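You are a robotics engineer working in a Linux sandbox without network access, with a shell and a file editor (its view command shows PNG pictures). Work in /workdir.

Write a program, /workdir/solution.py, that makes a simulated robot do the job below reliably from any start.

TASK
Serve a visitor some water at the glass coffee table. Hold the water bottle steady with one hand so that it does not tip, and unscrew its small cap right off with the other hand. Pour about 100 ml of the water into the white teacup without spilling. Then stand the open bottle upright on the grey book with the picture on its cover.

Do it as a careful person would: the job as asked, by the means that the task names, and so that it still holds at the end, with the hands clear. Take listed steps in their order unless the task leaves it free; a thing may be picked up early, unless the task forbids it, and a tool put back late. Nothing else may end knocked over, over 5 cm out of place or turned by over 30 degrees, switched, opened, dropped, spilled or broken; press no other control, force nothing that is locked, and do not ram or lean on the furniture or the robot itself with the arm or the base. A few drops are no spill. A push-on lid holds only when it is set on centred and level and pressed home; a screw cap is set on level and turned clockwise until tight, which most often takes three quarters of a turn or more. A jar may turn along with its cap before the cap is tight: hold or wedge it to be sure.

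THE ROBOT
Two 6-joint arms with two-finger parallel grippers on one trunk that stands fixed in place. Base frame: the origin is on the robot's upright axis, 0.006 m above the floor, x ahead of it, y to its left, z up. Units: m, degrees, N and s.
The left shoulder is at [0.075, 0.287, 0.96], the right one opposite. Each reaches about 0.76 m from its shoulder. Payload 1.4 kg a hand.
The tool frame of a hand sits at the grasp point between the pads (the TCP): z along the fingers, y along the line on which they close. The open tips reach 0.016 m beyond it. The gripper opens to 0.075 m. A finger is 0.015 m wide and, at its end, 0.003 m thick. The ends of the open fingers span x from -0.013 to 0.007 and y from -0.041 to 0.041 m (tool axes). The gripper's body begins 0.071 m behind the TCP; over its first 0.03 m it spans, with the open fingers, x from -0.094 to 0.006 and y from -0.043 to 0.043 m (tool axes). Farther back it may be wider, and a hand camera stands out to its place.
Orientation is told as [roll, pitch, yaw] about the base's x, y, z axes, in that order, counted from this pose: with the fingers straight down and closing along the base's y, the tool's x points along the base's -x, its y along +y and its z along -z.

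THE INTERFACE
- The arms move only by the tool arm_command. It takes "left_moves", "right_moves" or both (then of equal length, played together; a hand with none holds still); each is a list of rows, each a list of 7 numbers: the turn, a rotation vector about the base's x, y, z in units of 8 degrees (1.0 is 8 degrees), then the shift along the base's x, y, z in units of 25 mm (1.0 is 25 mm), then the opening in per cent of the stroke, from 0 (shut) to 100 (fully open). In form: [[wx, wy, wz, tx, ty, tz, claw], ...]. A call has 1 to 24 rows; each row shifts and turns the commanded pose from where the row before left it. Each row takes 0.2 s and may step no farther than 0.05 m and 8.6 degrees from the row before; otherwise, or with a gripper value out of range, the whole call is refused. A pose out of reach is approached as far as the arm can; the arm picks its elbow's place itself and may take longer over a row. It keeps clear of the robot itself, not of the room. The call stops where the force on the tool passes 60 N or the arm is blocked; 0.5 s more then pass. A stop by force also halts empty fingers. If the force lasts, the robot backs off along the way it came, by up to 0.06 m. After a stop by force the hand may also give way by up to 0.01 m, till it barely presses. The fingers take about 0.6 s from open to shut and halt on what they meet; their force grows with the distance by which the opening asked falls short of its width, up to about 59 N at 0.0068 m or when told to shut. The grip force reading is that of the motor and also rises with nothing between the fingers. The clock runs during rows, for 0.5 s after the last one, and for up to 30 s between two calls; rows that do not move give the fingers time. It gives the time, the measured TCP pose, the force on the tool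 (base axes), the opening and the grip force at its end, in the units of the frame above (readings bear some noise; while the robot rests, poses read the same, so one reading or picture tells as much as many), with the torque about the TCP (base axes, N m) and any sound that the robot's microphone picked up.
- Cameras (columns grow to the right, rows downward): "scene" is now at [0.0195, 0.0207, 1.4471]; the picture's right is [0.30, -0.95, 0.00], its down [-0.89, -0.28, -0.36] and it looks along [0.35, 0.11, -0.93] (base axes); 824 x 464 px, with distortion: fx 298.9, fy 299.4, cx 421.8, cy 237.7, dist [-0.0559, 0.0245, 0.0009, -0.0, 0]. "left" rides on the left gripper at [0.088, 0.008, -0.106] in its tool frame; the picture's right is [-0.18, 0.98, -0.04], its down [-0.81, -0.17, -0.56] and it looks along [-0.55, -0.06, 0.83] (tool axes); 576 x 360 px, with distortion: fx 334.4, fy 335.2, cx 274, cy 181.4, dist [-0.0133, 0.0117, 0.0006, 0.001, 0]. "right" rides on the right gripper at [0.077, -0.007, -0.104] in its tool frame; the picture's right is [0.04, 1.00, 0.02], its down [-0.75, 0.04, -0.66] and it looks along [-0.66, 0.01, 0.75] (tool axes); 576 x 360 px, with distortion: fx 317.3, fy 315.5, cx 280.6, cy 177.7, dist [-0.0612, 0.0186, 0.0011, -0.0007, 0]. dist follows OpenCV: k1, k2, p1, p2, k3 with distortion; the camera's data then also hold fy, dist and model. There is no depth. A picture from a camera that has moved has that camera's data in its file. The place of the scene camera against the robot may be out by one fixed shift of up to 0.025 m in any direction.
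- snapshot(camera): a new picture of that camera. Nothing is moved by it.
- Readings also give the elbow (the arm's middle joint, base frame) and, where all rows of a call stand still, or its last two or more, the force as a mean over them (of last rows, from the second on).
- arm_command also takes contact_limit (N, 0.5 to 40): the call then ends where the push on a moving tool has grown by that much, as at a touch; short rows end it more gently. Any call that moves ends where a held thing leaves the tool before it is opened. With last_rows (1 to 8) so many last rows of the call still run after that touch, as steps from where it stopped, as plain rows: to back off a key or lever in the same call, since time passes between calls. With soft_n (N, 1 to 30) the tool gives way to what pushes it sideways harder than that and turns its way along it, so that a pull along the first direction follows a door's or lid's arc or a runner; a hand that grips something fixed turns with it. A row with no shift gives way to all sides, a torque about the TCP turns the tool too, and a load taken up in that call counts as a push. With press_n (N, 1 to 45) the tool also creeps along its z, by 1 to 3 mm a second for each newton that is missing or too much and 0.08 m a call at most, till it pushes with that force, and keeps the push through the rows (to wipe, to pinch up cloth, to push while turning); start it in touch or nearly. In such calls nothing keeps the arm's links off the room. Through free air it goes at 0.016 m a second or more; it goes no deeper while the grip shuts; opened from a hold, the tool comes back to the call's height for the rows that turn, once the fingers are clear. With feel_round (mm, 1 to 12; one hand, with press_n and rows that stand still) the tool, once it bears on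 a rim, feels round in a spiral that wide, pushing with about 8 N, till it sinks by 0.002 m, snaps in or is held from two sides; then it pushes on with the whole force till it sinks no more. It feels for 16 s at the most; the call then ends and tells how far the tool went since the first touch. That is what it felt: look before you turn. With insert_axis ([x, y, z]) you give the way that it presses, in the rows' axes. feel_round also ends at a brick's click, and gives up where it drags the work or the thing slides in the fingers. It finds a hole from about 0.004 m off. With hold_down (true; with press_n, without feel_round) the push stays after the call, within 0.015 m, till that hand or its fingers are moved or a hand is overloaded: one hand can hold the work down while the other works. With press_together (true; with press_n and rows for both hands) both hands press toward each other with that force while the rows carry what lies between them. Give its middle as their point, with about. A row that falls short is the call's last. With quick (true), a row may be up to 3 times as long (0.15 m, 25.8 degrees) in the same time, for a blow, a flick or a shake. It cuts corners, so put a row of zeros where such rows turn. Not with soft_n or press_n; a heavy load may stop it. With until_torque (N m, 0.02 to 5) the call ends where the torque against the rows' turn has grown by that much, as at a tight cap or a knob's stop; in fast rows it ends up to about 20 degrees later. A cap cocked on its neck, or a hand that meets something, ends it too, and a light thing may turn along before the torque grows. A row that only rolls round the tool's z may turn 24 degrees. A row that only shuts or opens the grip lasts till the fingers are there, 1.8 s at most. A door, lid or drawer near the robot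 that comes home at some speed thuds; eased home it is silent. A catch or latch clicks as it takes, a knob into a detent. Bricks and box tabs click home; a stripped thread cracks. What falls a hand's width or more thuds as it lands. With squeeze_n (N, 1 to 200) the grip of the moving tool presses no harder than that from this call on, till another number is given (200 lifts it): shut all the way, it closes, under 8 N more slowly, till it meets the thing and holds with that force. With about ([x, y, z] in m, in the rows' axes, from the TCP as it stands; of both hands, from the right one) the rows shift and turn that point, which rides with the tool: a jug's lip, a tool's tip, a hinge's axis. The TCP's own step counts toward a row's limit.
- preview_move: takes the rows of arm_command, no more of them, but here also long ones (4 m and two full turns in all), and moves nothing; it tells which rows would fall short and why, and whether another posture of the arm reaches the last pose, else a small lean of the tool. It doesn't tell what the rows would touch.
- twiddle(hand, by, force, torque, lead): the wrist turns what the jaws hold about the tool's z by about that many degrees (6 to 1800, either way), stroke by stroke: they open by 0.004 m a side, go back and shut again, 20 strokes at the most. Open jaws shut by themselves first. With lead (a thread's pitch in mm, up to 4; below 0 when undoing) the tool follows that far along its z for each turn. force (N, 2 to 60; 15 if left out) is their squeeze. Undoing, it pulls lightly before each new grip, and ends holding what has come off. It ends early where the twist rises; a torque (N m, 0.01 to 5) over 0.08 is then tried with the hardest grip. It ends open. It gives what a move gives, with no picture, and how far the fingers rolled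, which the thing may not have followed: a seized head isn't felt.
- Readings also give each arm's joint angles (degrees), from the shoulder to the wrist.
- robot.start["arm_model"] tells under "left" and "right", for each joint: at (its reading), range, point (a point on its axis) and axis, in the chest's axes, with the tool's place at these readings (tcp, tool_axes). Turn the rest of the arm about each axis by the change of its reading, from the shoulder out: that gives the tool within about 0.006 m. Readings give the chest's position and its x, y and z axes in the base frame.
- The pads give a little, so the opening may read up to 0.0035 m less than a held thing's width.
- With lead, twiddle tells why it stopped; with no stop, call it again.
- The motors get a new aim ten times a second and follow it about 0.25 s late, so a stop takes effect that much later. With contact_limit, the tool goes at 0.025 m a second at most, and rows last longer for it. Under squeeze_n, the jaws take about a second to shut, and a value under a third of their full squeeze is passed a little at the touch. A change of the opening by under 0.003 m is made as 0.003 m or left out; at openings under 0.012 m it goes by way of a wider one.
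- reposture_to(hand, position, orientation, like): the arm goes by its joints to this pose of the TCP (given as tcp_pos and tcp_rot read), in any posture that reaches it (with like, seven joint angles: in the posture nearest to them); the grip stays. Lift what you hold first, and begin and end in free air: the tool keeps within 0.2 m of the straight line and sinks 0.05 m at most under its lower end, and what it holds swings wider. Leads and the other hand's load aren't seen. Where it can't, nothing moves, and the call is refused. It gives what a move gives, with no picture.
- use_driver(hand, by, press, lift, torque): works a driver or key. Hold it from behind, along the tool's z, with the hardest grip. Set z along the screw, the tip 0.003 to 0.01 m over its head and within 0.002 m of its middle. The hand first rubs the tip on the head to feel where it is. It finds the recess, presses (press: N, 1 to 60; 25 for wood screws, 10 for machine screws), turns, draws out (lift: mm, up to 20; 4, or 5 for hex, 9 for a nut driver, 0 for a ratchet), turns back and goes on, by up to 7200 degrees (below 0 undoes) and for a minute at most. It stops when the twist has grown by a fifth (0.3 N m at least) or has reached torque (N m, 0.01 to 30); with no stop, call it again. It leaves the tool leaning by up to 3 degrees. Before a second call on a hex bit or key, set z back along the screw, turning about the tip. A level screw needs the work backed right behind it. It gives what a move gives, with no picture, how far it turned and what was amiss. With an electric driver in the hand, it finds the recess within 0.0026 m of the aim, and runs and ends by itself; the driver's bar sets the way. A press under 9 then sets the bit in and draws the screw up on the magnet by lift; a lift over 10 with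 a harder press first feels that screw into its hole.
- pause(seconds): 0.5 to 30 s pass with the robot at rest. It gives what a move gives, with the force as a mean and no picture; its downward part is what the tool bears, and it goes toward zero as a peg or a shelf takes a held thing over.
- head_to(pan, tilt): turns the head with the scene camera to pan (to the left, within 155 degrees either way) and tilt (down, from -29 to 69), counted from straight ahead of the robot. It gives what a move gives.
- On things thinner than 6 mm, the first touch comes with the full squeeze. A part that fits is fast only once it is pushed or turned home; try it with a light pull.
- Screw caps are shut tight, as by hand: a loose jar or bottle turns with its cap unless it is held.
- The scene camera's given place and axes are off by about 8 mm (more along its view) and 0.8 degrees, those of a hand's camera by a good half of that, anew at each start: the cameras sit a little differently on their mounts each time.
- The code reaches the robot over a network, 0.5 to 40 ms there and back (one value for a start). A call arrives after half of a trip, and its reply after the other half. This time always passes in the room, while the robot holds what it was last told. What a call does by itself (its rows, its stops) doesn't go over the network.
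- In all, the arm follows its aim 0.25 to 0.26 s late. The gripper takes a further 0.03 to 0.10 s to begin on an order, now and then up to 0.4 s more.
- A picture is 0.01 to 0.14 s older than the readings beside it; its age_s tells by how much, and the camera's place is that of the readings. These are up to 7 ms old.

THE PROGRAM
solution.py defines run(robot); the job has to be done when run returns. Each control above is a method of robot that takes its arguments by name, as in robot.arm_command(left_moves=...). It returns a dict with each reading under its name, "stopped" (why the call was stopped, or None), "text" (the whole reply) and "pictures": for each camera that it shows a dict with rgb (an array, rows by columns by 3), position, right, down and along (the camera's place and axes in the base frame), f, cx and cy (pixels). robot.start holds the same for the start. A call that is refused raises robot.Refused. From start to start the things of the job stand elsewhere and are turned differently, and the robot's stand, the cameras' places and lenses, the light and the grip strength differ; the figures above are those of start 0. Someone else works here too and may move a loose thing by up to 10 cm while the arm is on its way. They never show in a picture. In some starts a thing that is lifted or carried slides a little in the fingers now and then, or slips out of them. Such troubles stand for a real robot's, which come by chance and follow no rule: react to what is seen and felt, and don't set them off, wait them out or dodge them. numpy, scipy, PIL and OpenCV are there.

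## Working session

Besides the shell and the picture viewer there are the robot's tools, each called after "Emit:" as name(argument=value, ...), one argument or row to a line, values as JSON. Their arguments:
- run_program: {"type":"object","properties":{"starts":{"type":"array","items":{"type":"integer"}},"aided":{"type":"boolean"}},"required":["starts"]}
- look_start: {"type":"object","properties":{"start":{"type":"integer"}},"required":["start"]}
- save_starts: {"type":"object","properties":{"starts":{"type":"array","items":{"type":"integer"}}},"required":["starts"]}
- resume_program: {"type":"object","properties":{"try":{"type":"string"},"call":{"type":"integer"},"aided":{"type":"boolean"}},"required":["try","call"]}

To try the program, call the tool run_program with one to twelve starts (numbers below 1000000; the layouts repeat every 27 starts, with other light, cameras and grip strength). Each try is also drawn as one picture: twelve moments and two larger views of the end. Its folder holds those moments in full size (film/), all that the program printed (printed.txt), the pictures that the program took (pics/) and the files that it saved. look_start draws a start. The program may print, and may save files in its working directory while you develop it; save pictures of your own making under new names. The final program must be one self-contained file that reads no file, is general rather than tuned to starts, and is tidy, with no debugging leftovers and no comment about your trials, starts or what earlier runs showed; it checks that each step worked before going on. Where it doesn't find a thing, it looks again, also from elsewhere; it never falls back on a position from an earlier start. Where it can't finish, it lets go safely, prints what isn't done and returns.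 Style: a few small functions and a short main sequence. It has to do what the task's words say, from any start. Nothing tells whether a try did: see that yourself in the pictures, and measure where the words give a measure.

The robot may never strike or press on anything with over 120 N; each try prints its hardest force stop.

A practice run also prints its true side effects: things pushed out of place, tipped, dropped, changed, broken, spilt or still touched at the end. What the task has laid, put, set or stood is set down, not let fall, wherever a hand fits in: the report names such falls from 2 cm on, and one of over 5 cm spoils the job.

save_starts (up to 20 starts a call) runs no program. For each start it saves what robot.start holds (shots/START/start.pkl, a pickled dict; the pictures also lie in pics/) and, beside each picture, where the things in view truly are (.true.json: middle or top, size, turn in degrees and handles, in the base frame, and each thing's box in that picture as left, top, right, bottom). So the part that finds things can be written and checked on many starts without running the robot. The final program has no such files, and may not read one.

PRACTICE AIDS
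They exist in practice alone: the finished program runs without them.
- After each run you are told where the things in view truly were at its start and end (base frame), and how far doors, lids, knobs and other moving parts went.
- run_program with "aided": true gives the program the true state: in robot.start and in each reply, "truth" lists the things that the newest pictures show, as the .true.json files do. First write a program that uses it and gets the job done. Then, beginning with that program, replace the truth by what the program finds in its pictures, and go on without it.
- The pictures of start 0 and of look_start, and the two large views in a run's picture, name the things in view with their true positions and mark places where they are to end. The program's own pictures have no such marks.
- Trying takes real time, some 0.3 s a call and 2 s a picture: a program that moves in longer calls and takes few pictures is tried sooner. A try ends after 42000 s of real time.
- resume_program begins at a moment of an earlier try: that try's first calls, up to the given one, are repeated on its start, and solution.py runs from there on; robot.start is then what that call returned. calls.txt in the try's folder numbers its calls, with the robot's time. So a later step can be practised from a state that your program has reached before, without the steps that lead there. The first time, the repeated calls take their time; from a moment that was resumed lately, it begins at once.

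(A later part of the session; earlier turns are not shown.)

```bash
cd /workdir && cat src/c_see.py src/d_plan.py
```

```text
# ---------------------------------------------------------------- finding things in pictures

class View:
    """A picture together with its camera, which is first moved by the pose given."""

    def __init__(self, picture, moved=np.eye(4)):
        self.rgb = picture["rgb"].astype(np.float32)
        self.light, self.red = np.log(self.rgb.mean(-1) + 8), np.log(self.rgb[..., 0] + 8)
        self.tint = np.log((self.rgb[..., 1:].mean(-1) + 1) / (self.rgb[..., 0] + 1))
        self.ink = (self.rgb[..., 2] - 1.2 * self.rgb[..., 0]) / self.rgb.mean()  # high where it is dark blue
        u, _, vt = np.linalg.svd(np.array([picture[axis] for axis in ("right", "down", "along")], float).T)
        self.axes, self.position = moved[:3, :3] @ u @ vt, place(moved @ shift(picture["position"]))
        self.lens = np.array([[picture["f"], 0, picture["cx"]],
                              [0, picture.get("fy", picture["f"]), picture["cy"]], [0, 0, 1]], float)
        self.distortion = np.array(picture.get("dist", [0] * 5), float)

    def pixels(self, points):
        v = (points - self.position) @ self.axes
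        x, y = (np.clip(v[..., k] / v[..., Z].clip(1e-3), -2, 2) for k in (X, Y))
        k1, k2, p1, p2, k3 = self.distortion
        r = x * x + y * y
        scale = 1 + r * (k1 + r * (k2 + r * k3)) + 2 * p1 * y + 2 * p2 * x
        return np.stack([x * scale + p2 * r, y * scale + p1 * r], -1) * self.lens.diagonal()[:2] + self.lens[:2, 2]

    def rays(self, pixels):
        flat = cv2.undistortPoints(np.array(pixels, float).reshape(-1, 1, 2), self.lens, self.distortion)[:, 0]
        rays = (vec(*flat.T, 1) @ self.axes.T).reshape(np.shape(pixels)[:-1] + (3,))
        return rays / length(rays)[..., None]

    def at_height(self, pixels, z):
        rays = self.rays(pixels)
        return self.position + rays * (z - self.position[Z]) / rays[..., Z:]

    def sample(self, image, points, outside=np.nan):
        """Values of an image at the points where it shows these places."""
        pixels = np.moveaxis(self.pixels(points), -1, 0)
        return ndimage.map_coordinates(image, pixels[::-1], order=1, cval=outside)


def edges(image):
    """Direction of the steps in an image, as complex numbers no larger than 1."""
    x, y = (np.nan_to_num(ndimage.gaussian_filter(image, 1.2, order)) for order in [(1, 0), (0, 1)])
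    return (x + 1j * y) / np.sqrt(x ** 2 + y ** 2 + 0.04 ** 2)


def ridges(image):
    """Doubled direction of the thin bright lines in an image, as complex numbers no larger than 1."""
    xx, xy, yy = (np.nan_to_num(ndimage.gaussian_filter(image, 1.2, order)) for order in [(2, 0), (1, 1), (0, 2)])
    bend = yy - xx - 2j * xy
    proud = np.nan_to_num(image - ndimage.grey_opening(np.nan_to_num(image), 7))
    return bend / np.hypot(abs(bend), 0.015) * proud / np.hypot(proud, 0.08) * (xx + yy < 0)


def match(view, image, feature, drawing, middle, reach, cell, size, yaws=(0,), scales=(1,), allowed=None):
    """Lay a drawing of a level thing over the picture, within reach of middle; gives its best pose and the fit."""
    steps_out = np.arange(-reach - size, reach + size, cell)
    points = middle + vec(steps_out[:, None], steps_out, 0)
    seen = feature(view.sample(image, points))
    open_to = (length(points - middle) <= reach) & (True if allowed is None else allowed(points))
    near = np.arange(-round(size / cell), round(size / cell) + 1) * cell
    found = []
    for yaw in yaws:
        for scale in scales:
            local = vec(near[:, None], near, 0) @ turn(Z, yaw)[:3, :3] / scale
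            drawn = feature(drawing(local[..., X], local[..., Y]).astype(np.float32))
            fit = sum(cv2.filter2D(np.float32(part(seen)), -1, np.float32(part(drawn)), borderType=cv2.BORDER_CONSTANT)
                      for part in (np.real, np.imag)) * open_to / (abs(drawn) ** 2).sum()
            found.append((shift(points.reshape(-1, 3)[fit.argmax()]) @ turn(Z, yaw), scale, fit.max()))
    return max(found, key=lambda one: one[2])


def inside(u, v, half):
    return np.minimum(half[0] - abs(u), half[1] - abs(v))


def over(pose, half, points):
    """How far inside a level rectangle the points lie."""
    return inside(*np.moveaxis((points - place(pose)) @ pose[:3, :2], -1, 0), half)


def find_table(view, bottle):
    """The table shows as the bright frame round its glass."""
    return match(view, view.light, ridges, lambda u, v: 0.4 * np.exp(-((inside(u, v, TABLE_HALF) - 0.01) / 0.011) ** 2),
                 bottle, 0.5, 0.006, 0.58, np.arange(0, 180, 1.5), (0.98, 1.02))


def cover(u, v):
    """The grey book shows as a light cover with a dark teal band, lying on a black book."""
    return ((inside(u, v, BOOK_HALF) / 0.005 + 0.5).clip(0, 1)
            - (inside(u, v + 0.062, (0.104, 0.0235)) / 0.005 + 0.5).clip(0, 1)) * 0.5


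def find_book(view, table):
    return match(view, view.red, edges, cover, place(table @ up(BOOKS_HEIGHT)), 0.45, 0.006, 0.2,
                 range(0, 360, 6), (0.93, 1, 1.07), lambda points: over(table, TABLE_HALF, points) > 0)


def along_ring(view, pose, points, widths):
    """Pairs of points on a level ring and beside it, as the camera sees it; widths above zero lead outward."""
    eye = place(np.linalg.inv(pose) @ shift(view.position))
    ways = unit(np.cross(np.cross([0, 0, 1], points), eye - points))
    return np.array([points, points + ways * np.resize(widths, len(points))[:, None]])


def find_rim(view, guess, reach, tilts=(0, 0)):
    """Pose of the cup's rim, a thin ring that is brighter than what lies on either side of it, and the fit."""
    width = max(0.002, 1.5 * length(place(guess) - view.position) / view.lens[0, 0])
    pairs = along_ring(view, guess, ring(CUP_RADIUS, 0, 145), np.array([-1, 1, -1, 1, -1]) * width)
    return locate(view, 12 * ndimage.gaussian_filter(view.light, 0.6), pairs, guess, reach, tilts)


def find_cup(view, middle, reach, tilt=0):
    """Pose of the cup's rim within reach of middle, and the fit; the likeliest bright rings are tried in turn."""
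    tried, found = [], []
    for _ in range(3):
        pose, scale, _ = match(view, view.light, ridges,
                               lambda u, v: 0.4 * np.exp(-((np.hypot(u, v) - CUP_RADIUS) / 0.004) ** 2),
                               middle, reach, 0.0025, 0.06, scales=(0.9, 0.95, 1, 1.05, 1.1),
                               allowed=lambda points: np.all([length(points - one) > 0.02 for one in tried], 0))
        tried.append(place(pose))
        rim = find_rim(view, shift(view.position + (place(pose) - view.position) / scale), 0.02, [tilt] * 2)[0]
        found.append(find_rim(view, rim, 0.005, [tilt / 3] * 2))
        note("rim fit", round(found[-1][1], 2), place(rim))
        if found[-1][1] > 0.72:
            break
    return max(found, key=lambda one: one[1])


def find_shut_bottle(view, height):
    """Foot of the shut bottle on a table of that height; its cap is the bluest thing there is."""
    blue = ndimage.gaussian_filter(blueness(view), 2.5)
    return view.at_height(np.argwhere(blue == blue.max())[0, ::-1], height + CAP_MIDDLE) - [0, 0, CAP_MIDDLE]


def find_open_bottle(view, guess, reach):
    """Foot of the open bottle, seen from above: the ring on its neck and the label's edges show as dark blue arcs."""
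    arcs = np.r_[ring(0.015, NECK_RING, 24), ring(LABEL_RADIUS, 0.111, 24), ring(LABEL_RADIUS, 0.065, 24)]
    arcs = arcs[arcs[:, :2] @ (view.position - guess)[:2] > 0]
    feet = guess + vec(*np.mgrid[-reach:reach:0.002, -reach:reach:0.002].reshape(2, -1), 0)
    lines = np.tanh((view.ink - ndimage.median_filter(view.ink, 7)) / 0.04)
    fit = view.sample(lines, feet[:, None] + arcs, 0).mean(-1)
    note("open bottle", fit.max(), feet[fit.argmax()] - guess)
    return feet[fit.argmax()] if fit.max() > 0.45 else guess


def find_eye_error(picture, hand):
    """How far a hand's camera sits from its given place (tool axes), judged by where it sees the open fingertips."""
    def tip(side):
        def wedge(u, v):
            return (np.max([u, side * v + 0.65 * u - 0.0017, 0.28 * u - side * v - 0.0017], 0) / 0.0005 + 0.5).clip(0, 1)
        return match(view, view.light, edges, wedge, vec(0, side * 0.04, 0), 0.02, 0.0003, 0.01)

    frame = shift([0.003, 0, 0.016]) @ turn(Y, -33)
    view = View(picture, np.linalg.inv(hand @ frame))
    (one, _, fit), (two, _, other_fit) = tip(1), tip(-1)
    position = (view.position - place(one + two) / 2) * 0.0802 / length(place(one - two))
    return frame[:3, :3] @ (position - view.position), min(fit, other_fit)


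def blueness(view):
    red, green, blue = np.moveaxis(view.rgb * (view.rgb.mean() / view.rgb.mean((0, 1))) ** 0.5, -1, 0)
    return (blue - red) / (blue + red + 12)


def ring(radius, z, count=72):
    angle = np.linspace(0, 2 * np.pi, count, endpoint=False)
    return vec(radius * np.cos(angle), radius * np.sin(angle), z)


def outline(view, pose, shape, angles):
    """Points on the outline of a convex shape and the ways out of it there, at angles from its side toward its top."""
    eye = place(np.linalg.inv(pose) @ shift(view.position))
    ray = shape.mean(0) - eye
    across = unit(np.cross(ray, [0, 0, 1]))
    ways = turn(Z, angles)[:, :2, X] @ [across, np.cross(across, unit(ray))]
    return shape[((shape - eye) @ ways.T / ((shape - eye) @ ray)[:, None]).argmax(0)], ways


def astride(points, ways):
    """Pairs of points that lie on either side of an edge, some close to it and some farther off."""
    return points + np.multiply.outer([-1, 1], ways * np.resize([0.0005, 0.001, 0.002], len(points))[:, None])


def locate(view, image, pairs, guess, reach, tilts=(0, 0)):
    """Pose near guess at which the image falls from the first point of each pair to the second, and the fit."""
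    def pose(x, y, z, roll, pitch):
        middle = pairs.mean((0, 1))
        return guess @ shift(middle + vec(x, y, z)) @ turn(X, roll) @ turn(Y, pitch) @ shift(-middle)

    def fit(*values):
        poses = pose(*values)
        high, low = view.sample(image, pairs @ poses[..., :3, :3].swapaxes(2, 3) + place(poses)[:, None]).swapaxes(0, 1)
        return np.nan_to_num((high - low) / np.hypot(high - low, 0.5)).mean(-1)

    values, score = best(fit, *np.outer([*np.broadcast_to(reach, 3), *tilts], [-1, 1]))
    return pose(*values), score


def blue_spots(view):
    """Where a thing as wide as the cap would have to be to show as each of the largest blue patches."""
    blue = blueness(view)
    labels, count = ndimage.label(ndimage.gaussian_filter(blue, 0.8) > 0.15)
    for label in np.argsort(-ndimage.sum(blue ** 2, labels, range(1, count + 1)))[:8] + 1:
        rays = view.rays(np.argwhere(labels == label)[:, ::-1])
        ray = unit(rays.mean(0))
        yield view.position + ray * 0.032 / (np.ptp(rays @ unit(np.cross(ray, [0, 0, 1]))) + 0.004)


def find_top(view, guess):
    """Rough place of the blue cap, or of the blue ring that it leaves on the neck, seen from nearby."""
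    for spot in blue_spots(view):
        if length(spot - guess) < 0.055:
            return spot
    raise Trouble("the top of the bottle is not where it was")


def find_cap(view, guess):
    """Middle of the cap, from the outline of its top and sides."""
    guess = shift(find_top(view, guess) + [0, 0, 0.003])
    shape = np.r_[ring(0.0145, 0.0065), ring(0.0155, 0.005), ring(0.0157, 0), ring(0.0157, -0.006)]
    pairs = astride(*outline(view, guess, shape, np.linspace(-6, 186, 60)))
    pose, fit = locate(view, 6 * blueness(view).clip(0.05, 0.3), pairs, guess, 0.015)
    note("cap fit", fit, place(pose), place(pose - guess))
    if fit < 0.4:
        raise Trouble("the cap is not in sight")
    return place(pose)


def find_label(view, guess, reach):
    """Pose of the bottle, from the thin stripe and the band round its label, seen from the side."""
    eye = place(np.linalg.inv(guess) @ shift(view.position)) * [1, 1, 0]
    side = ring(LABEL_RADIUS, 0, 120)
    side = side[side @ eye > LABEL_RADIUS * (LABEL_RADIUS + 0.15 * length(eye))]
    band, stripe = side + [0, 0, 0.0625], side + [0, 0, 0.111]
    ends = outline(view, guess, ring(LABEL_RADIUS, 0.064), [0, 180] * 9)
    pairs = np.concatenate([astride(band, vec(0, 0, -1)), astride(*ends),
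                            [stripe, stripe + vec(0, 0, np.resize([0.002, -0.002], len(side)))]], 1)
    pose, fit = locate(view, view.ink, pairs, guess, reach, (7, 7))
    note("label fit", round(fit, 2), (place(up(-0.08) @ np.linalg.inv(guess) @ pose @ up(0.08)) * 1000).round(1), Rotation.from_matrix(guess[:3, :3].T @ pose[:3, :3]).as_rotvec(degrees=True).round(1)[:2])
    if fit < 0.42:
        raise Trouble("the bottle does not stand where it should")
    return pose


def label_marks(view, pose):
    """Pairs of light and dark points, spread over the print on the bottle's label, by which to know it again."""
    spots = np.mgrid[130:231:20, 67:106:7.5].reshape(2, -1, 1) + RANDOM.uniform(-1, 1, (2, 36, 200)) * [[[10]], [[3.5]]]
    angles, heights = np.stack([spots, spots + RANDOM.uniform(-1, 1, spots.shape) * [[[6]], [[3]]]], 1)
    pairs = place(turn(Z, angles) @ shift(vec(LABEL_RADIUS, 0, heights / 1000)))
    light, dark = view.sample(view.red, place(pose @ shift(pairs)), 0)
    contrast = light - dark
    return pairs[:, contrast >= np.maximum(np.sort(contrast)[:, -8:-7], np.quantile(contrast, 0.9))]


def find_neck(view, guess, reach):
    """Pose of the open bottle, from the blue ring round its neck, and the fit."""
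    pairs = along_ring(view, guess, ring(0.014, NECK_RING, 90), [0.0035, -0.0035])
    return locate(view, 10 * blueness(view), pairs, guess, reach)


def water_in(view, rim):
    """Millilitres in the cup: below the waterline its far wall looks bluer than above it."""
    depths = np.arange(0.057, 0.003, -0.0004)[:, None]
    radii = np.interp(depths, *CUP_INSIDE)
    wall, eye = ring(radii, -depths, 150), place(np.linalg.inv(rim) @ shift(view.position))
    mouth = wall + (eye - wall) * (depths / (eye[Z] + depths))[..., None]
    shown = (length(mouth) < 0.038) & (wall[..., :2] @ eye[:2] < 0)
    rows = shown.sum(1) > 12
    tint = np.nanmedian(np.where(shown, view.sample(view.tint, place(rim @ shift(wall))), np.nan)[rows], 1)
    rise = np.array([tint[max(0, k - 14):k].mean() - tint[k:k + 14].mean() for k in range(6, len(tint) - 6)])
    volumes = np.cumsum(np.pi * radii ** 2 * 400)[rows][6:-6]
    note("water", round(rise.max(), 3), round(volumes[rise.argmax()]))
    return np.average(volumes, weights=(rise - 0.75 * rise.max()).clip(0)) if rise.max() > 0.022 else 0


# ---------------------------------------------------------------- choosing poses and ways
# The bottle's frame lies in the middle of its foot, with x the way that the holding hand points.

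GRIP = up(0.073) @ pointing(0, 22)
BESIDE = shift([-0.052, 0, 0.096]) @ pointing(0, 28)
FACING = shift([-0.085, 0, 0.125]) @ pointing(0, 40)
HOVER = shift([-0.085, 0, 0.255]) @ pointing(0, 50)
BOTTLE_BALLS = np.array([[0, 0, z, r] for z, r in [(0.025, 0.036), (0.075, 0.034), (0.125, 0.034), (0.2, 0.018)]])
PINCH = up(0.009) @ pointing(0, 75)  # the hand on the cap, from the cap's middle
STROKE = np.linspace(-50, 50, 21)  # degrees that the hand turns the cap at one go
FIRST_TILT, DRY_TILT, LAST_TILT = 36, 58, 97  # degrees: as the bottle comes to the cup, before it can run, and at most
ALL_ROUND, SHARED = (-180, 180), [(0.2, 0.65), (-0.35, 0.35)]  # yaws; x and y where both arms may reach
PARK = np.array([-80, 5, 100, 10, 90, 0])  # joint angles that keep an arm out of the way
CAMERA = np.array([0.081, 0, -0.104])  # about where a hand has its camera


def standing(x, y, z, yaw):
    return shift(vec(x, y, z)) @ turn(Z, yaw)


def above_cap(pinch):
    """Hand that has the cap in view on its way to this pinch."""
    return up(0.045) @ pinch @ shift([0.015, 0, -0.015])


def pouring(cup, heading, spin, tilt):
    """Bottle tilted with its lip over the cup, as low as its foot and the rim allow."""
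    t = np.radians(tilt)
    height = BOTTLE_HEIGHT * np.cos(t) + 0.021 * np.sin(t) + np.interp(tilt, [FIRST_TILT, 55], [0.085, 0.03])
    return (shift(cup) @ turn(Z, heading) @ shift(vec(-0.01, 0, np.maximum(height, CUP_HEIGHT + 0.032)))
            @ turn(Y, tilt) @ shift([-0.011, 0, -BOTTLE_HEIGHT]) @ turn(Z, spin))


def viewing(target, heading, elevation, distance, roll):
    """Hand whose camera has the target in view, just beyond the fingertips."""
    return (shift(target) @ turn(Z, heading) @ turn(Y, elevation) @ shift(vec(-distance, 0, 0)) @ turn(X, roll)
            @ pointing(0, 28) @ shift(-CAMERA))


def best(score, *ranges, effort=5):
    """Search the ranges for the values with the highest score; gives those values and their score."""
    low, high = np.array(ranges, float).T
    tries = RANDOM.uniform(low, high, (120, effort * len(ranges), len(ranges)))
    for keep, spread in [(80, 0.1), (60, 0.07), (40, 0.05), (30, 0.03), (20, 0.02), (10, 0.01), (5, 0.005), (1, 0)]:
        scores = score(*np.vstack(tries).T[..., None]).reshape(len(tries), -1)
        top = tries[np.arange(len(tries)), scores.argmax(1)][np.argsort(-scores.max(1))[:keep], None]
        tries = np.hstack([top, top + RANDOM.normal(0, spread, (keep, 3 * effort + 3, len(ranges))) * (high - low)]).clip(low, high)
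    return top[0, 0], scores.max()


def worst(*margins):
    """Joint score of margins that count as ample at 1 and as none at 0; the smallest weighs most."""
    margins = np.array(np.broadcast_arrays(*margins))
    return margins.min(0).clip(max=1) + 0.1 * (margins.clip(max=2).mean(0) - 1)


def from_arm(points, arm, poses):
    """Distance from points to an arm at these poses."""
    centres = balls(arm.side, joints(arm.side, poses))
    return (length(points[..., None, :] - centres[..., None, :, :]) - BALLS[:, 4]).min(-1)


class Layout:
    """Where the things stand, and which poses and ways of the arms that leaves free."""

    def __init__(self):
        self.table = self.book = None  # poses of the middles of their tops
        self.bottle = self.cup = self.cap = None  # middles of their feet
        self.holder, self.hold = None, GRIP  # the arm that has the bottle, and its hand's pose in the bottle's frame

    def held(self, hand):
        """Pose of the held bottle for a pose of the hand."""
        return hand @ np.linalg.inv(self.hold)

    def room(self, points, bottle=False):
        """Distance from points to the robot's trunk or the nearest thing on the table."""
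        blocks = [(shift([0.045, 0, 0.85]), (0.11, 0.41, 0.03), 0), (up(0.5), (0, 0, 1), 0.09)]
        if self.book is not None:
            blocks += [(self.book @ up(-0.1), (*BOOK_HALF + 0.01, 0.1), 0),
                       (self.book @ up(-0.122), (*BOOK_HALF + 0.04, 0.1), 0.015)]
        blocks += [(shift(foot), (0, 0, height), radius) for foot, height, radius
                   in [(self.cup, CUP_HEIGHT, 0.065), (self.cap, 0.013, 0.02)] if foot is not None]
        if bottle and self.bottle is not None:
            frame = self.held(self.holder.goal) if self.holder else shift(self.bottle)
            blocks.append((frame @ up(BOTTLE_HEIGHT / 2), (0, 0, BOTTLE_HEIGHT / 2), 0.03))
        nearest = np.inf
        for pose, half, radius in blocks:
            out = abs((points - place(pose)) @ pose[:3, :3]) - half
            aside, above = length(out[..., :2].clip(0)) - radius, out[..., Z]
            nearest = np.minimum(nearest, np.hypot(aside.clip(0), above.clip(0)) + np.maximum(aside, above).clip(max=0))
        return nearest

    def free_spot(self, spots, radius):
        """Margin of a place on the table for a thing of that radius."""
        inside = (TABLE_HALF - abs((spots - place(self.table)) @ self.table[:3, :2])).min(-1)
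        return ((np.minimum(inside - 0.02, self.room(spots)) - radius) / 0.04).min(-1)

    def margins(self, arm, q, other=None, bottle=False):
        """Margin of each posture against joint limits, things, the table and the other arm at the poses given."""
        centres, radii = balls(arm.side, q), BALLS[:, 4]
        top = TABLE_HEIGHT if self.table is None else self.table[Z, 3]
        gaps = np.minimum(self.room(centres, bottle), centres[..., Z] - top + 0.02)
        if other is not None:
            gaps = np.minimum(gaps, from_arm(centres, arm.other, other) + np.where(radii < 0.02, 0.055, -0.018))
        return np.minimum((slack(q) - 3) / 10, (gaps - radii).min(-1) / 0.04)

    def ease(self, arm, poses, other=None, bottle=False):
        return self.margins(arm, joints(arm.side, poses), other, bottle).min(-1)

    def access(self, arm, frame):
        """Margin for taking the bottle from a place, or standing it there."""
        hold = self.hold if arm is self.holder else GRIP
        return self.ease(arm, frame @ np.array([HOVER, FACING, BESIDE, hold, up(0.04) @ hold]))

    def plan_grip(self, arm):
        """Yaw at which to take the bottle where it stands."""
        return best(lambda yaw: worst(self.access(arm, standing(*self.bottle, yaw))), ALL_ROUND)

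    def plan_handover(self, arm):
        """Place (x, y) on the table and this arm's and the other's yaw for holding the bottle there."""
        def score(x, y, mine, theirs):
            z = self.table[Z, 3]
            return worst(self.free_spot(vec(x, y, z), 0.035), self.access(arm, standing(x, y, z, mine)),
                         self.access(arm.other, shift(arm.offset * [1, 1, 0]) @ standing(x, y, z, theirs)))
        return best(score, *SHARED, ALL_ROUND, ALL_ROUND)

    def plan_rest(self, arm):
        """Place (x, y) and yaw for standing the carried bottle on the table, as near as may be."""
        def score(x, y, yaw):
            frame = standing(x, y, self.table[Z, 3], yaw)
            way = length(place(frame @ self.hold - arm.goal)[:, 0, :2])
            return np.minimum(worst(self.free_spot(place(frame), 0.035), self.access(arm, frame)), 0.5) - way
        return best(score, (0.1, 0.75), (-0.7, 0.7), ALL_ROUND)

    def plan_uncapping(self, holder, mover=None, yaws=ALL_ROUND):
        """Place (x, y) and yaw for the mover, if any, the holder's yaw, and the other hand's in the middle of a stroke."""
        def score(x, y, drop, yaw, twist):
            frame = standing(x, y, self.table[Z, 3], yaw)
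            pinches = shift(holder.offset) @ standing(x, y, self.table[Z, 3] + CAP_MIDDLE, twist + STROKE[::10]) @ PINCH
            poses = np.hstack([pinches, up(0.025) @ pinches, above_cap(pinches[:, -1:])])
            moving = [self.free_spot(place(frame), 0.035), self.access(mover, frame @ turn(Z, drop - yaw))] if mover else []
            return worst(*moving, self.access(holder, frame), self.ease(holder.other, poses, frame @ GRIP))
        return best(score, *(SHARED if mover else zip(self.bottle[:2], self.bottle[:2])), ALL_ROUND, yaws, ALL_ROUND)

    def plan_carrying(self, arm, spot):
        """The hand's pitch, and its yaws at the start and the end, for carrying the bottle to the spot by its cap."""
        def score(pitch, yaw, last_yaw):
            ends = standing(*np.array([self.bottle, spot]).T, np.hstack([yaw, last_yaw])) @ up(CAP_MIDDLE) @ pointing(0, pitch)
            return worst(self.ease(arm, np.hstack([above_cap(ends), up(0.04) @ ends, up(-0.02) @ ends])),
                         pitch[:, 0] / 55, 2 - abs(yaw - last_yaw)[:, 0] / 90)
        return best(score, (35, 80), ALL_ROUND, ALL_ROUND)

    def plan_cap_rest(self, arm, other):
        """Place (x, y), yaw and lean for laying the cap down, well away from the other hand at its pose."""
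        def score(x, y, yaw, lean):
            spot = vec(x, y, self.table[Z, 3])
            poses = standing(x, y, self.table[Z, 3] + np.array([0.045, 0.12]), yaw) @ turn(Y, lean) @ PINCH
            lowest = joints(arm.side, up(-0.055) @ poses[:, 0])
            return worst(self.free_spot(spot, 0.03), length(spot - place(other))[:, 0] / 0.17, 1.6 + lean[:, 0] / 20,
                         self.ease(arm, poses, other, bool(self.holder)), slack(lowest) / 9,
                         (self.room(balls(arm.side, lowest)) - BALLS[:, 4]).min(-1) / 0.03)
        return best(score, (0.1, 0.7), (-0.7, 0.7), ALL_ROUND, (-15, 0))

    def watching(self, *view):
        """Hand that has both the cup and the bottle's neck above it in view."""
        return viewing(self.cup + [0, 0, CUP_HEIGHT + 0.05], *view)

    def view_margins(self, arm, frames, view):
        """Margins of the other hand's view of the cup while this arm has the bottle at these poses."""
        eye, hands = self.watching(*view), frames @ self.hold
        sight = self.cup + (place(eye @ shift(CAMERA)) - self.cup) * np.array([[0.35], [0.5], [0.7]])
        bottle = place(frames[:, :, None] @ shift(BOTTLE_BALLS[:, :3]))
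        return (self.ease(arm.other, eye, hands), from_arm(sight[:, None], arm, hands[:, 1:]).min((1, 2)) / 0.04,
                (from_arm(bottle, arm.other, eye) - BOTTLE_BALLS[:, 3]).min((1, 2)) / 0.06,
                (0.6 - view[2][:, 0]) / 0.25, 1.2 - abs(view[3][:, 0]) / 220)

    def plan_pour(self, arm):
        """Heading and spin of the bottle for pouring, then the other hand's view of the cup."""
        def score(heading, spin, *view):
            frames = pouring(self.cup, heading, spin, np.array([FIRST_TILT, 55, 80, LAST_TILT]))
            body = place(frames[:, :, None] @ shift(BOTTLE_BALLS[:2, :3]))
            return worst(self.ease(arm, frames @ self.hold), *self.view_margins(arm, frames, view),
                         (self.room(body) - BOTTLE_BALLS[:2, 3]).min((1, 2)) / 0.025, 1.4 - abs(spin[:, 0]) / 70,
                         (view[1][:, 0] - 25) / 25, 1.7 - abs(np.cos(np.radians(view[0] - heading))[:, 0] + 0.15) * 1.2)
        return best(score, ALL_ROUND, (-60, 60), ALL_ROUND, (32, 58), (0.26, 0.53), (-120, 120))

    def plan_side_view(self, arm, heading, spin, first):
        """A second view of the cup, well apart from the first."""
        def score(*view):
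            ways = [(turn(Z, angles[0]) @ turn(Y, angles[1]))[..., :3, X] for angles in (first, view)]
            frames = pouring(self.cup, heading, spin, np.array([[DRY_TILT] * 2]))
            return worst(*self.view_margins(arm, frames, view), length(ways[0] - ways[1])[:, 0] / 0.6 - 0.3,
                         2 - length((self.watching(*view) - self.watching(*first))[:, 0, :3, :3]).sum(-1) / 4)
        return best(score, ALL_ROUND, (30, 68), (0.26, 0.53), ALL_ROUND)

    def plan_view(self, arm, target):
        """Heading, elevation, distance and roll for a look at the target from above."""
        def score(*view):
            eye = viewing(target, *view)
            return worst(self.ease(arm, eye, arm.other.goal, True), view[1][:, 0] / 55, (0.75 - view[2][:, 0]) / 0.3,
                         (eye[:, 0, Z, 3] - TABLE_HEIGHT - BOTTLE_HEIGHT) / 0.06)
        return best(score, ALL_ROUND, (35, 90), (0.35, 0.6), ALL_ROUND)

    def plan_book(self, arm):
        """Place (along and across the book, from its middle) and yaw for standing the bottle on it."""
        def score(along, across, yaw):
            frame = shift(place(self.book @ shift(vec(along, across, 0)))) @ turn(Z, yaw)
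            bare = Layout()
            bare.table, bare.cup, bare.holder, bare.hold = self.book, self.cup, self.holder, self.hold
            return worst(bare.access(arm, frame), 1.1 - np.hypot(along / 0.13, across / 0.085)[:, 0])
        return best(score, (-0.07, 0.07), (-0.045, 0.045), ALL_ROUND)

    def plan_way(self, arm, end):
        """Poses on a clear way from the arm's goal to the pose end."""
        ends = joints(arm.side, np.array([arm.goal, end]))

        def way(bulge, count):
            t = np.linspace(0, 1, count)[:, None]
            return ends[0] + t * (ends[1] - ends[0]) + np.sin(np.pi * t) * bulge

        def margins(q):
            found = self.margins(arm, q, arm.other.goal, arm is not self.holder)
            if arm is self.holder:
                frames = self.held(links(arm.side, q)[2])
                gaps = self.room(place(frames[..., None, :, :] @ shift(BOTTLE_BALLS[:, :3]))) - BOTTLE_BALLS[:, 3]
                tilts = np.degrees(np.arccos(frames[..., Z, Z].clip(-1, 1)))
                found = np.min([found, gaps.min(-1) / 0.03, (frames[..., Z, 3] - self.table[Z, 3]) / 0.03,
                                (max(tilts[..., [0, -1]].max(), 12) + 8 - tilts) / 6], 0)
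            return found

        def score(*bulge):
            bulge = np.stack(bulge, -1)
            return -((1.25 - margins(way(bulge, 16))).clip(0) ** 2).sum(-1) - (length(bulge[:, 0]) / 100) ** 2

        direct = margins(way(0, 60))
        q = way(0 if direct.min() > 1.1 else best(score, *[(-45, 45)] * 6, effort=1)[0], 60)
        if margins(q).min() < min(*direct[[0, -1]] - 0.15, 0):
            raise Trouble(f"the {arm.name} arm has no clear way")
        return links(arm.side, q)[2]
```

```bash
cd /workdir && cat src/e_job.py; cat dev/aid.py
```

```text
# ---------------------------------------------------------------- handling the bottle

BOTTLE_CLAW = 73  # per cent; fingers that shut no farther than this cannot buckle the thin bottle
CAP_CLAW = 70
SERVING = 100  # ml


def yaw_of(pose):
    """Yaw of a hand whose jaws are level."""
    return np.degrees(np.arctan2(-pose[X, Y], pose[Y, Y]))


def feasible(plan, what, least=-0.25):
    note("plan", what, plan[1], plan[0])
    if plan[1] < least:
        raise Trouble(f"there is no way to {what}")
    return plan[0]


class Handling(Layout):
    """Looking round, and taking, carrying and standing the bottle."""

    def __init__(self, robot):
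        super().__init__()
        self.robot = robot
        self.arms = left, right = Arm(robot, "left", 1), Arm(robot, "right", -1)
        left.other, right.other = right, left
        self.scene_error = np.zeros(3)
        self.beside = None  # the arm whose fingers are round the bottle's body
        self.marks = None  # the print on the label, as the holder's camera first saw it
        self.slid = 0  # how far the bottle has slid in the hand since then
        self.taken_at = None  # the holder's pose as it lifted the bottle
        self.poured = 0

    def scene(self):
        return View(self.robot.snapshot(camera="scene")["pictures"]["scene"], shift(self.scene_error))

    def notice(self, view):
        """Take over the places of the books and the cup where the picture shows them clearly."""
        book, scale, fit = find_book(view, self.table)
        note("book", fit, place(book))
        if fit > (0.53 if self.book is not None and abs(book - self.book).max() < 0.12 else 0.62):
            self.book = up(BOOKS_HEIGHT * (scale - 1)) @ book
        rim, fit = find_cup(view, place(self.table @ up(CUP_HEIGHT)), 0.53)
        if fit > 0.68 and over(self.table, TABLE_HALF, place(rim)) > -0.04:
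            self.cup = view.at_height(view.pixels(place(rim)), self.table[Z, 3] + CUP_HEIGHT) - [0, 0, CUP_HEIGHT]

    def survey(self):
        """Find the things with the scene camera, and with the hands' cameras those that are hidden from it."""
        self.park_both()
        self.robot.head_to(pan=-10, tilt=68)
        view = self.scene()
        if self.cap is None:
            self.bottle = find_shut_bottle(view, TABLE_HEIGHT if self.table is None else self.table[Z, 3])
        else:
            self.bottle = find_open_bottle(view, self.bottle, 0.14)
        if self.table is None:
            self.table = find_table(view, self.bottle)[0]
        self.notice(view)
        spots = place(self.table @ shift([[u, v, 0] for u in (-0.33, 0, 0.33) for v in (-0.12, 0.12)]))
        for spot in spots[np.argsort(spots[:, X])]:
            if self.book is None or self.cup is None:
                self.look_over(self.arms[int(spot[Y] < 0)], spot)
        if self.book is None or self.cup is None:
            raise Trouble("the cup or the book is not in sight")

    def look_over(self, arm, spot):
        angles, score = self.plan_view(arm, spot)
        if score > 0:
            self.travel(arm, viewing(spot, *angles))
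            self.notice(arm.look())
            self.park(arm)

    def travel(self, arm, pose):
        if abs(pose - arm.goal).max() > 1e-6:
            arm.follow(self.plan_way(arm, pose), 0.1 if arm is self.holder else 0.17)

    def park(self, arm):
        if arm is not self.holder:
            arm.claw = 100
            self.travel(arm, links(arm.side, PARK)[2])

    def park_both(self):
        for arm in self.arms:
            self.park(arm)

    def sight(self, arm, yaw, reach):
        """Correct the standing bottle's place by the hand's camera; gives the lean that it seems to have there."""
        frame = find_label(arm.look(), standing(*self.bottle, yaw), reach)
        self.bottle = place(up(-LABEL_MIDDLE) @ frame @ up(LABEL_MIDDLE))
        return Rotation.from_matrix((turn(Z, -yaw) @ frame)[:3, :3]).as_rotvec(degrees=True)

    def approach(self, arm, yaw):
        """Bring the open fingers round the standing bottle, steering by the hand's camera."""
        self.park(arm.other)
        self.travel(arm, standing(*self.bottle, yaw) @ HOVER)
        top = [0, 0, 0.205 if self.cap is None else NECK_RING]
        self.bottle = find_top(arm.look(), self.bottle + top) - top
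        self.notice(self.scene())
        if self.access(arm, standing(*self.bottle[:2], self.table[Z, 3], yaw)) < -0.35:
            raise Trouble("something is in the way")
        arm.line(standing(*self.bottle, yaw) @ FACING)
        self.beside, leans = arm, [np.zeros(3)]
        for pose, reach in [(BESIDE, 0.03), (between(BESIDE, GRIP)[12], 0.012), (GRIP, 0.012)]:
            leans.append(self.sight(arm, yaw, reach))
            roll, pitch, _ = np.mean(leans, 0)
            lean = up(LABEL_MIDDLE) @ turn(X, roll) @ turn(Y, pitch) @ up(-LABEL_MIDDLE)
            arm.line(arm.raised(standing(*self.bottle, yaw) @ lean @ pose))
            arm.settle()

    def take(self, arm, yaw):
        self.approach(arm, yaw)
        if not 0.055 < arm.fingers(BOTTLE_CLAW) < 0.066 or arm.reading("grasp_force") < 5:
            raise Trouble("the hand has missed the bottle")
        across = arm.pose[:3, Y]
        self.bottle -= across * (across @ (self.bottle + place(GRIP - arm.pose)))
        self.holder, self.hold = arm, np.linalg.inv(standing(*self.bottle, yaw)) @ arm.pose
        self.marks, self.slid = label_marks(arm.look(), standing(*self.bottle, yaw)), 0
        note("held", self.bottle, place(self.hold), arm.reading("finger_gap"), arm.reading("grasp_force"))
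        self.align_scene()

    def align_scene(self):
        """Shift what the scene camera has seen so that it agrees with the hand that has just taken the bottle."""
        error = vec(0, 0, self.bottle[Z] - self.table[Z, 3])
        if self.cap is None:
            view = self.scene()
            seen = [view.at_height(view.pixels(spot), self.table[Z, 3] + CAP_MIDDLE) for spot in blue_spots(view)]
            errors = self.bottle + [0, 0, CAP_MIDDLE] - np.reshape(seen, (-1, 3))
            error = next((one for one in errors if length(one) < 0.045), error)
        note("scene error", error)
        self.scene_error += error
        self.table, self.book, self.cup = shift(error) @ self.table, shift(error) @ self.book, self.cup + error

    def check_hold(self, limit=0.034):
        """Look whether the bottle has slid or swung in the hand, and allow for it."""
        arm = self.holder
        view, before = arm.look(), self.held(arm.pose)
        frame, fit = max(locate(view, view.red, self.marks, before, 0.003, (2, 4)),
                         locate(view, view.red, self.marks, before, (0.012, 0.003, 0.03), (2, 25)), key=lambda one: one[1])
        turned, slid = map(length, steps(np.array([before, frame]) @ self.hold))
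        note("hold", round(fit, 2), turned.round(1), (slid * 1000).round(1))
        if fit > 0.3 and (turned > 4 or slid > 0.004):
            self.hold, self.slid = np.linalg.inv(frame) @ arm.pose, self.slid + slid
            note("slipped", place(self.hold), np.degrees(np.arcsin(-self.hold[Z, Z])))
        if fit < 0.3 or self.slid > limit:
            raise Trouble("the bottle has slipped in the hand")

    def lift(self):
        arm = self.holder
        if not arm.load:
            self.taken_at = arm.goal
            arm.line(arm.goal, weight=4.2 - 0.01 * self.poured)
            arm.line(up(0.04) @ arm.goal, 0.04)
            if self.beside:
                self.check_hold(0.018)

    def set_down(self, frame):
        arm = self.holder
        self.travel(arm, up(0.05) @ frame @ self.hold)
        for _ in range(3):
            self.check_hold()
            arm.line(up(0.025) @ frame @ self.hold)
            arm.settle()
            arm.lower(0.07)
            self.check_hold()
            stands = self.held(arm.pose)
            self.bottle = place(stands)
            note("set down", self.bottle, self.bottle - place(frame), np.degrees(np.arccos(stands[Z, Z])))
            if stands[Z, Z] > np.cos(np.radians(7)):
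                return self.let_go()
            self.lift()
        raise Trouble("the bottle does not come to stand upright")

    def let_go(self):
        arm, yaw = self.beside, yaw_of(self.beside.goal)
        self.holder, self.hold = None, GRIP
        arm.fingers(100)
        try:
            for pose in (BESIDE, FACING):
                arm.line(standing(*self.bottle, yaw) @ pose, 0.05)
            self.sight(arm, yaw, 0.03)
        finally:
            arm.line(standing(*self.bottle, yaw) @ HOVER)
            self.beside = None

    def pass_to(self, arm):
        """Get the bottle into this hand; if need be, the other one first stands it within its reach."""
        if self.holder is arm:
            return
        if not self.holder and self.plan_grip(arm)[1] < min(0.4, self.plan_grip(arm.other)[1] - 0.2):
            self.take(arm.other, *feasible(self.plan_grip(arm.other), "take the bottle"))
        if self.holder:
            self.lift()
            x, y, yaw, _ = feasible(self.plan_handover(arm.other), "pass the bottle from hand to hand")
            self.set_down(standing(x, y, self.table[Z, 3], yaw))
            self.bottle[:2] += arm.other.offset[:2]
        self.take(arm, *feasible(self.plan_grip(arm), "take the bottle"))

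    def reach_for_cap(self, arm, cap, pinch):
        """Bring the half open hand to just above the cap; gives the cap's place as its camera finds it."""
        self.travel(arm, above_cap(shift(cap) @ pinch))
        cap = find_top(arm.look(), cap)
        arm.claw = CAP_CLAW
        arm.line(shift(cap + [0, 0, 0.028]) @ pinch)
        return find_cap(arm.look(), cap)

    def pinch_cap(self, arm, cap, pinch, squeeze=30):
        """Steer the fingers round the cap and shut them; gives the cap's place."""
        for _ in range(4):
            arm.line(shift(cap) @ pinch, 0.05)
            arm.settle()
            cap = find_cap(arm.look(), cap)
            if length(place(shift(cap) @ pinch - arm.pose)) < 0.004:
                break
        arm.line(shift(cap) @ pinch, 0.05)
        if not 0.026 < arm.fingers(0, squeeze) < 0.035:
            raise Trouble("the fingers have missed the cap")
        return cap

    def leave_cap(self, arm):
        if arm is self.holder:
            self.holder, self.hold = None, GRIP
        arm.fingers(CAP_CLAW)
        arm.line(up(0.06) @ arm.goal)
        self.park(arm)

    def carry_by_cap(self, spot):
        """Move the shut bottle when no hand can get at its side."""
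        arm = max(self.arms, key=lambda one: self.plan_carrying(one, spot)[1])
        pitch, yaw, last_yaw = feasible(self.plan_carrying(arm, spot), "reach the bottle")
        self.park(arm.other)
        cap = self.reach_for_cap(arm, self.bottle + [0, 0, CAP_MIDDLE], pointing(yaw, pitch))
        cap = self.pinch_cap(arm, cap, pointing(yaw, pitch))
        self.holder, self.hold = arm, up(cap[Z] - self.table[Z, 3]) @ pointing(0, pitch)
        self.lift()
        self.travel(arm, up(0.035) @ standing(*spot, last_yaw) @ self.hold)
        arm.lower(0.09)
        self.bottle = place(self.held(arm.pose))
        self.leave_cap(arm)

    def put_down(self):
        """Stand the bottle where it was taken or on the nearest free spot, however it now hangs in the hand."""
        arm = self.holder
        if arm.load and arm.reading("grasp_force") > 5 and arm.reading("finger_gap") > 0.02:
            if length(place(arm.goal - self.taken_at)[:2]) > 0.025 or abs(arm.goal - self.taken_at).max() > 0.15:
                x, y, yaw = self.plan_rest(arm)[0]
                arm.line(up(0.03) @ arm.goal)
                self.travel(arm, standing(x, y, self.table[Z, 3] + 0.07, yaw) @ self.hold)
            arm.lower(0.15)
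        self.bottle[:2], arm.goal, arm.load = place(arm.pose)[:2], arm.pose, 0
        if not self.beside:
            self.leave_cap(arm)


# ---------------------------------------------------------------- the job

class Job(Handling):
    cap_in_hand, setbacks = False, 0

    def merit(self, arm):
        """How well an arm is placed for holding the bottle while it is opened, and for all that follows."""
        (x, y, _, yaw, _), uncapping = self.plan_uncapping(arm, arm)
        cap_rest = self.plan_cap_rest(arm.other, standing(x, y, self.table[Z, 3], yaw) @ GRIP)[1]
        return (min(self.plan_pour(arm)[1], uncapping + 0.3, cap_rest + 0.3, 0.8)
                + 0.2 * (self.plan_book(arm)[1] > 0.5))

    def fetch(self, holder):
        """Stand the bottle where one hand can hold it and the other one reaches its cap."""
        easy = 0.4 + 0.1 * self.setbacks
        mover = max(holder, holder.other, key=lambda arm: min(self.plan_grip(arm)[1], easy))
        (yaw,), score = self.plan_grip(mover)
        if score < easy:
            x, y, *_ = feasible(self.plan_uncapping(holder, holder), "reach the bottle with both hands")
            return self.carry_by_cap(vec(x, y, self.table[Z, 3]))
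        self.take(mover, yaw)
        self.lift()
        x, y, yaw, *_ = feasible(self.plan_uncapping(holder, mover), "reach the bottle with both hands")
        self.set_down(standing(x, y, self.table[Z, 3], yaw))

    def cap_is_free(self, arm):
        """Pull lightly: a free cap comes along and leaves the holding hand behind."""
        start, apart = arm.goal, (arm.pose - self.holder.pose)[Z, 3]
        for pull, least in [(0.016, 0.003), (0.03, 0.012)]:
            arm.line(up(pull) @ start)
            note("pull", (arm.pose - self.holder.pose)[Z, 3] - apart, self.holder.reading("finger_gap"))
            if (arm.pose - self.holder.pose)[Z, 3] - apart < least:
                arm.line(start)
                return False
        return arm.reading("finger_gap") > 0.02

    def unscrew(self):
        holder, arm = self.holder, self.holder.other
        yaws = feasible(self.plan_uncapping(holder, None, [yaw_of(holder.goal)] * 2), "reach the cap")[4] + STROKE
        pinches, top = turn(Z, yaws) @ PINCH, self.bottle + [0, 0, CAP_MIDDLE]
        end = self.reach_for_cap(arm, top + holder.offset, pinches[-1])
        holder.offset, arm.offset = end - top, top - end
        back = shift(end + [0, 0, 0.025]) @ pinches[::-1]
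        for stroke in range(12):
            arm.follow(np.r_[[arm.goal], back], 0.17)
            start = self.pinch_cap(arm, find_cap(arm.look(), end), pinches[0], 30 if stroke < 5 else 50)
            drift = np.linspace(start - end, 0, len(STROKE))  # as the hand turns, its readings err another way
            arm.follow(shift(end + drift) @ pinches, 0.15)
            note("stroke", arm.reading("finger_gap"), drift[0], place(arm.pose - arm.goal))
            self.cap_in_hand = self.cap_is_free(arm)
            if self.cap_in_hand:
                return arm.line(up(0.03) @ arm.goal)
            arm.fingers(CAP_CLAW)
            end = find_cap(arm.look(), end)
            back = (shift(end + drift) @ pinches)[::-1]
        raise Trouble("the cap does not come off")

    def lay_cap_down(self):
        arm = self.holder.other
        x, y, yaw, lean = feasible(self.plan_cap_rest(arm, self.holder.goal), "lay the cap down")
        pose = standing(x, y, self.table[Z, 3] + self.holder.offset[Z] + 0.0065, yaw) @ turn(Y, lean) @ PINCH
        self.travel(arm, up(0.08) @ pose)
        arm.line(up(0.028) @ pose)
        arm.lower(0.08)
        note("cap down", place(arm.pose - pose))
        self.cap, self.cap_in_hand = vec(x, y, self.table[Z, 3]), False
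        self.leave_cap(arm)

    def open_bottle(self):
        if self.cap is not None:
            return
        self.survey()
        holder = max(self.arms, key=self.merit)
        if self.plan_uncapping(holder)[1] < min(0.6 + 0.1 * self.setbacks, self.plan_uncapping(holder, holder)[1] - 0.1):
            self.fetch(holder)
        self.take(holder, feasible(self.plan_uncapping(holder), "reach the bottle with both hands")[3])
        self.unscrew()
        self.lay_cap_down()

    def watch_cup(self, angles, reach):
        """Take the free hand to a view of the cup; gives the rim's pose as its camera finds it."""
        watcher, top = self.holder.other, self.cup + [0, 0, CUP_HEIGHT]
        self.travel(watcher, self.watching(*angles))
        rim, fit = find_cup(watcher.look(), top, reach, 9)
        if fit < 0.58:
            raise Trouble("the cup is not where it was")
        centred = shift((place(rim) - top).clip(-0.025, 0.025)) @ watcher.goal
        if self.ease(watcher, centred[None], self.holder.goal, True) > 0.3:
            watcher.line(centred)
        return find_rim(watcher.look(), rim, 0.012, (3, 3))[0]

    def bring_to_cup(self):
        """Hold the bottle ready over the cup, with the other hand watching; gives heading, spin and that view."""
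        arm = self.holder
        for _ in range(3):
            heading, spin, *angles = feasible(self.plan_pour(arm), "pour into the cup")
            self.lift()
            self.travel(arm, pouring(self.cup, heading, spin, FIRST_TILT) @ self.hold)
            self.check_hold()
            moved = (place(self.watch_cup(angles, 0.16)) - self.cup - arm.offset / 2) * [1, 1, 0]
            note("cup moved", moved)
            if length(moved) < 0.04:
                return heading, spin, angles
            self.cup += moved
            self.park(arm.other)
        raise Trouble("the cup does not stay where it is")

    def sight_neck(self, view, rim, reach):
        """How sure the view is of the neck's place over the rim, and by how much that is off, weighted with it."""
        frame = rim @ shift(-self.cup - [0, 0, CUP_HEIGHT]) @ self.held(self.holder.pose)
        found, fit = find_neck(view, frame, reach)
        rim_fit = find_rim(view, rim, 0.003)[1]
        meant, seen = place(np.array([frame, found]) @ up(NECK_RING))
        note("aim", round(fit, 2), round(rim_fit, 2), ((seen - meant) * 1000).round(), unit(seen - view.position).round(2))
        if fit < 0.4 or rim_fit < 0.45:
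            raise Trouble("the bottle's neck is not over the cup")
        ray, miss = np.array([unit(seen - view.position), seen - meant]) @ rim[:3, :3]
        weight = np.eye(3) - 0.98 * np.outer(ray, ray)
        return weight, weight @ miss

    def take_aim(self, heading, spin, angles):
        """Correct the cup's place by where the neck is seen over it from two sides; gives the rim in the last view."""
        sights = [(0.04 * np.eye(3), np.zeros(3))]
        try:
            side_view = feasible(self.plan_side_view(self.holder, heading, spin, angles), "look from the side", 0.05)
            rim = self.watch_cup(side_view, 0.08)
            sights.append(self.sight_neck(self.holder.other.look(), rim, 0.05))
        except Trouble as trouble:
            print("Aiming by one view:", trouble)
        rim = self.watch_cup(angles, 0.08)
        sights.append(self.sight_neck(self.holder.other.look(), rim, 0.05))
        self.cup -= np.linalg.solve(*map(sum, zip(*sights)))
        note("aimed", np.linalg.solve(*map(sum, zip(*sights))))
        return rim

    def fill_cup(self, tip, rim, tilt):
        """Tilt the bottle on bit by bit, keeping the stream thin, until the cup will hold enough; gives the last tilt."""
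        for _ in range(150):
            tip(tilt)
            view = self.holder.other.look()
            flow = max(0, water_in(view, rim) - self.poured)
            self.poured += flow
            note("tilt", tilt, self.poured)
            if self.poured + 0.7 * min(flow, 20) > SERVING - 2:
                return tilt
            miss = np.dot(*self.sight_neck(view, rim, 0.025))
            self.cup -= 0.6 * miss
            if length(miss) < 0.01:
                tilt += 1 if self.poured < 8 else 0.4 if flow < 4 else -0.5 if flow > 14 else 0
            if tilt > LAST_TILT:
                break
        raise Trouble("no more water comes")

    def pour(self):
        def tip(degrees, speed=0.06):
            cup = vec(*self.cup[:2], max(self.cup[Z], self.table[Z, 3] - 0.005))
            self.holder.line(pouring(cup, heading, spin, degrees) @ self.hold, speed)

        if self.poured > SERVING - 8:
            return
        if not self.holder:
            self.survey()
            self.pass_to(max(self.arms, key=lambda arm: self.plan_pour(arm)[1] + 0.3 * (self.plan_book(arm)[1] > 0.5)))
        self.notice(self.scene())
        heading, spin, angles = self.bring_to_cup()
        tilt, watcher = DRY_TILT, self.holder.other
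        try:
            tip(DRY_TILT)
            rim = self.take_aim(heading, spin, angles)
            for _ in range(4):
                tilt = self.fill_cup(tip, rim, tilt) - 2
                tip(DRY_TILT, 0.1)
                self.robot.pause(seconds=3)
                self.poured = water_in(watcher.look(), rim)
                note("calm", self.poured)
                if self.poured > SERVING - 8:
                    break
            else:
                raise Trouble("the cup does not fill")
        finally:
            tip(DRY_TILT, 0.1)
            tip(FIRST_TILT, 0.1)
        self.park(watcher)
        self.check_hold()

    def spot_on_book(self):
        self.notice(self.scene())
        along, across, yaw = feasible(self.plan_book(self.holder), "reach the book")
        return standing(*place(self.book @ shift([along, across, 0])), yaw)

    def stand_on_book(self):
        if not self.holder:
            self.survey()
        arm = max(self.arms, key=lambda one: min(self.plan_book(one)[1], 0.55) + 0.01 * (one is self.holder))
        self.pass_to(arm)
        self.lift()
        self.travel(arm, up(0.08) @ self.spot_on_book() @ self.hold)
        self.set_down(self.spot_on_book())
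        self.park(arm)
        view = self.scene()
        self.notice(view)
        if over(self.book, BOOK_HALF, find_open_bottle(view, self.bottle, 0.04)) < 0.025:
            raise Trouble("the bottle does not stand well on the book")

    def free_other_hand(self):
        for arm in self.arms:
            if arm is not self.holder and self.cap_in_hand:
                self.lay_cap_down()
            elif arm is not self.holder and arm.claw < 100 and arm is not self.beside:
                self.leave_cap(arm)
            elif arm is not self.beside:
                self.park(arm)

    def clear_away(self):
        """Put down what the hands hold, and take both arms out of the way."""
        self.setbacks += 1
        actions = [self.free_other_hand] + [self.put_down] * bool(self.holder) + [self.let_go] * bool(self.beside)
        for action in actions + [self.park_both]:
            try:
                action()
            except (Trouble, self.robot.Refused) as trouble:
                print("Trouble while clearing away:", trouble)


def run(robot):
    job = Job(robot)
    to_do = {"opening the bottle": job.open_bottle, "pouring the water": job.pour,
             "standing the bottle on the book": job.stand_on_book}
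    while to_do and job.setbacks < 8:
        name, step = next(iter(to_do.items()))
        try:
            step()
            del to_do[name]
        except (Trouble, robot.Refused) as trouble:
            print(f"Trouble while {name}: {trouble}")
            note("TROUBLE", name, str(trouble))
            job.clear_away()
    print(f"The cup holds about {job.poured:.0f} ml.", "Not done: " + ", ".join(to_do) if to_do else "All done.")


import pickle as _pk, sys as _sys, time as _time
np.set_printoptions(precision=4, suppress=True, linewidth=200)
_LOG = []; _NOTES = open("notes.txt", "w")
def note(*a):
    print(len(_LOG), *[round(float(x), 4) if isinstance(x, (float, np.floating)) else np.round(x, 4) if isinstance(x, (list, tuple)) else x for x in a], file=_NOTES, flush=True)
_run = run
class _Proxy:
    def __init__(s, r): s._r = r; s.start = r.start; s.Refused = r.Refused
    def __getattr__(s, n):
        def call(**kw):
            f = _sys._getframe(1); st = []; me = f.f_locals.get("self"); loc = {}
            while f and f.f_code.co_name != "run":
                st.append(f.f_code.co_name)
                loc.update({k: np.array(v) for k, v in f.f_locals.items() if k in ("tilt", "heading", "spin", "foot", "cap")})
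                job = f.f_locals.get("self"); f = f.f_back
            r = getattr(s._r, n)(**kw)
            e = dict(call=n, stack=st, loc=loc, reply={k: v for k, v in r.items() if k != "pictures"}, kw={k: v for k, v in kw.items()}, cpu=_time.process_time())
            if isinstance(me, Arm): e.update(arm=me.name, goal=me.goal, aim=me.aim, pose=me.pose, eye=getattr(me, "eye", None), other=me.other and me.other.pose, load=me.load)
            if isinstance(job, Layout): e.update(world={k: None if getattr(job, k, None) is None else np.array(getattr(job, k)) for k in ("table", "book", "bottle", "cup", "scene_error")})
            _LOG.append(e)
            if r.get("stopped") or any(w in r.get("text", "") for w in ("leant", "sound", "out of reach", "short")):
                note("!!", r.get("stopped"), [l for l in r["text"].split("\n") if not l.startswith(("left_", "right_", "chest", "head", "clock")) and "allow a turn" not in l].__repr__())
            return r
        return call
def run(robot):
    try: _run(_Proxy(robot))
    finally: _pk.dump(_LOG, open("log.pkl", "wb"))
```

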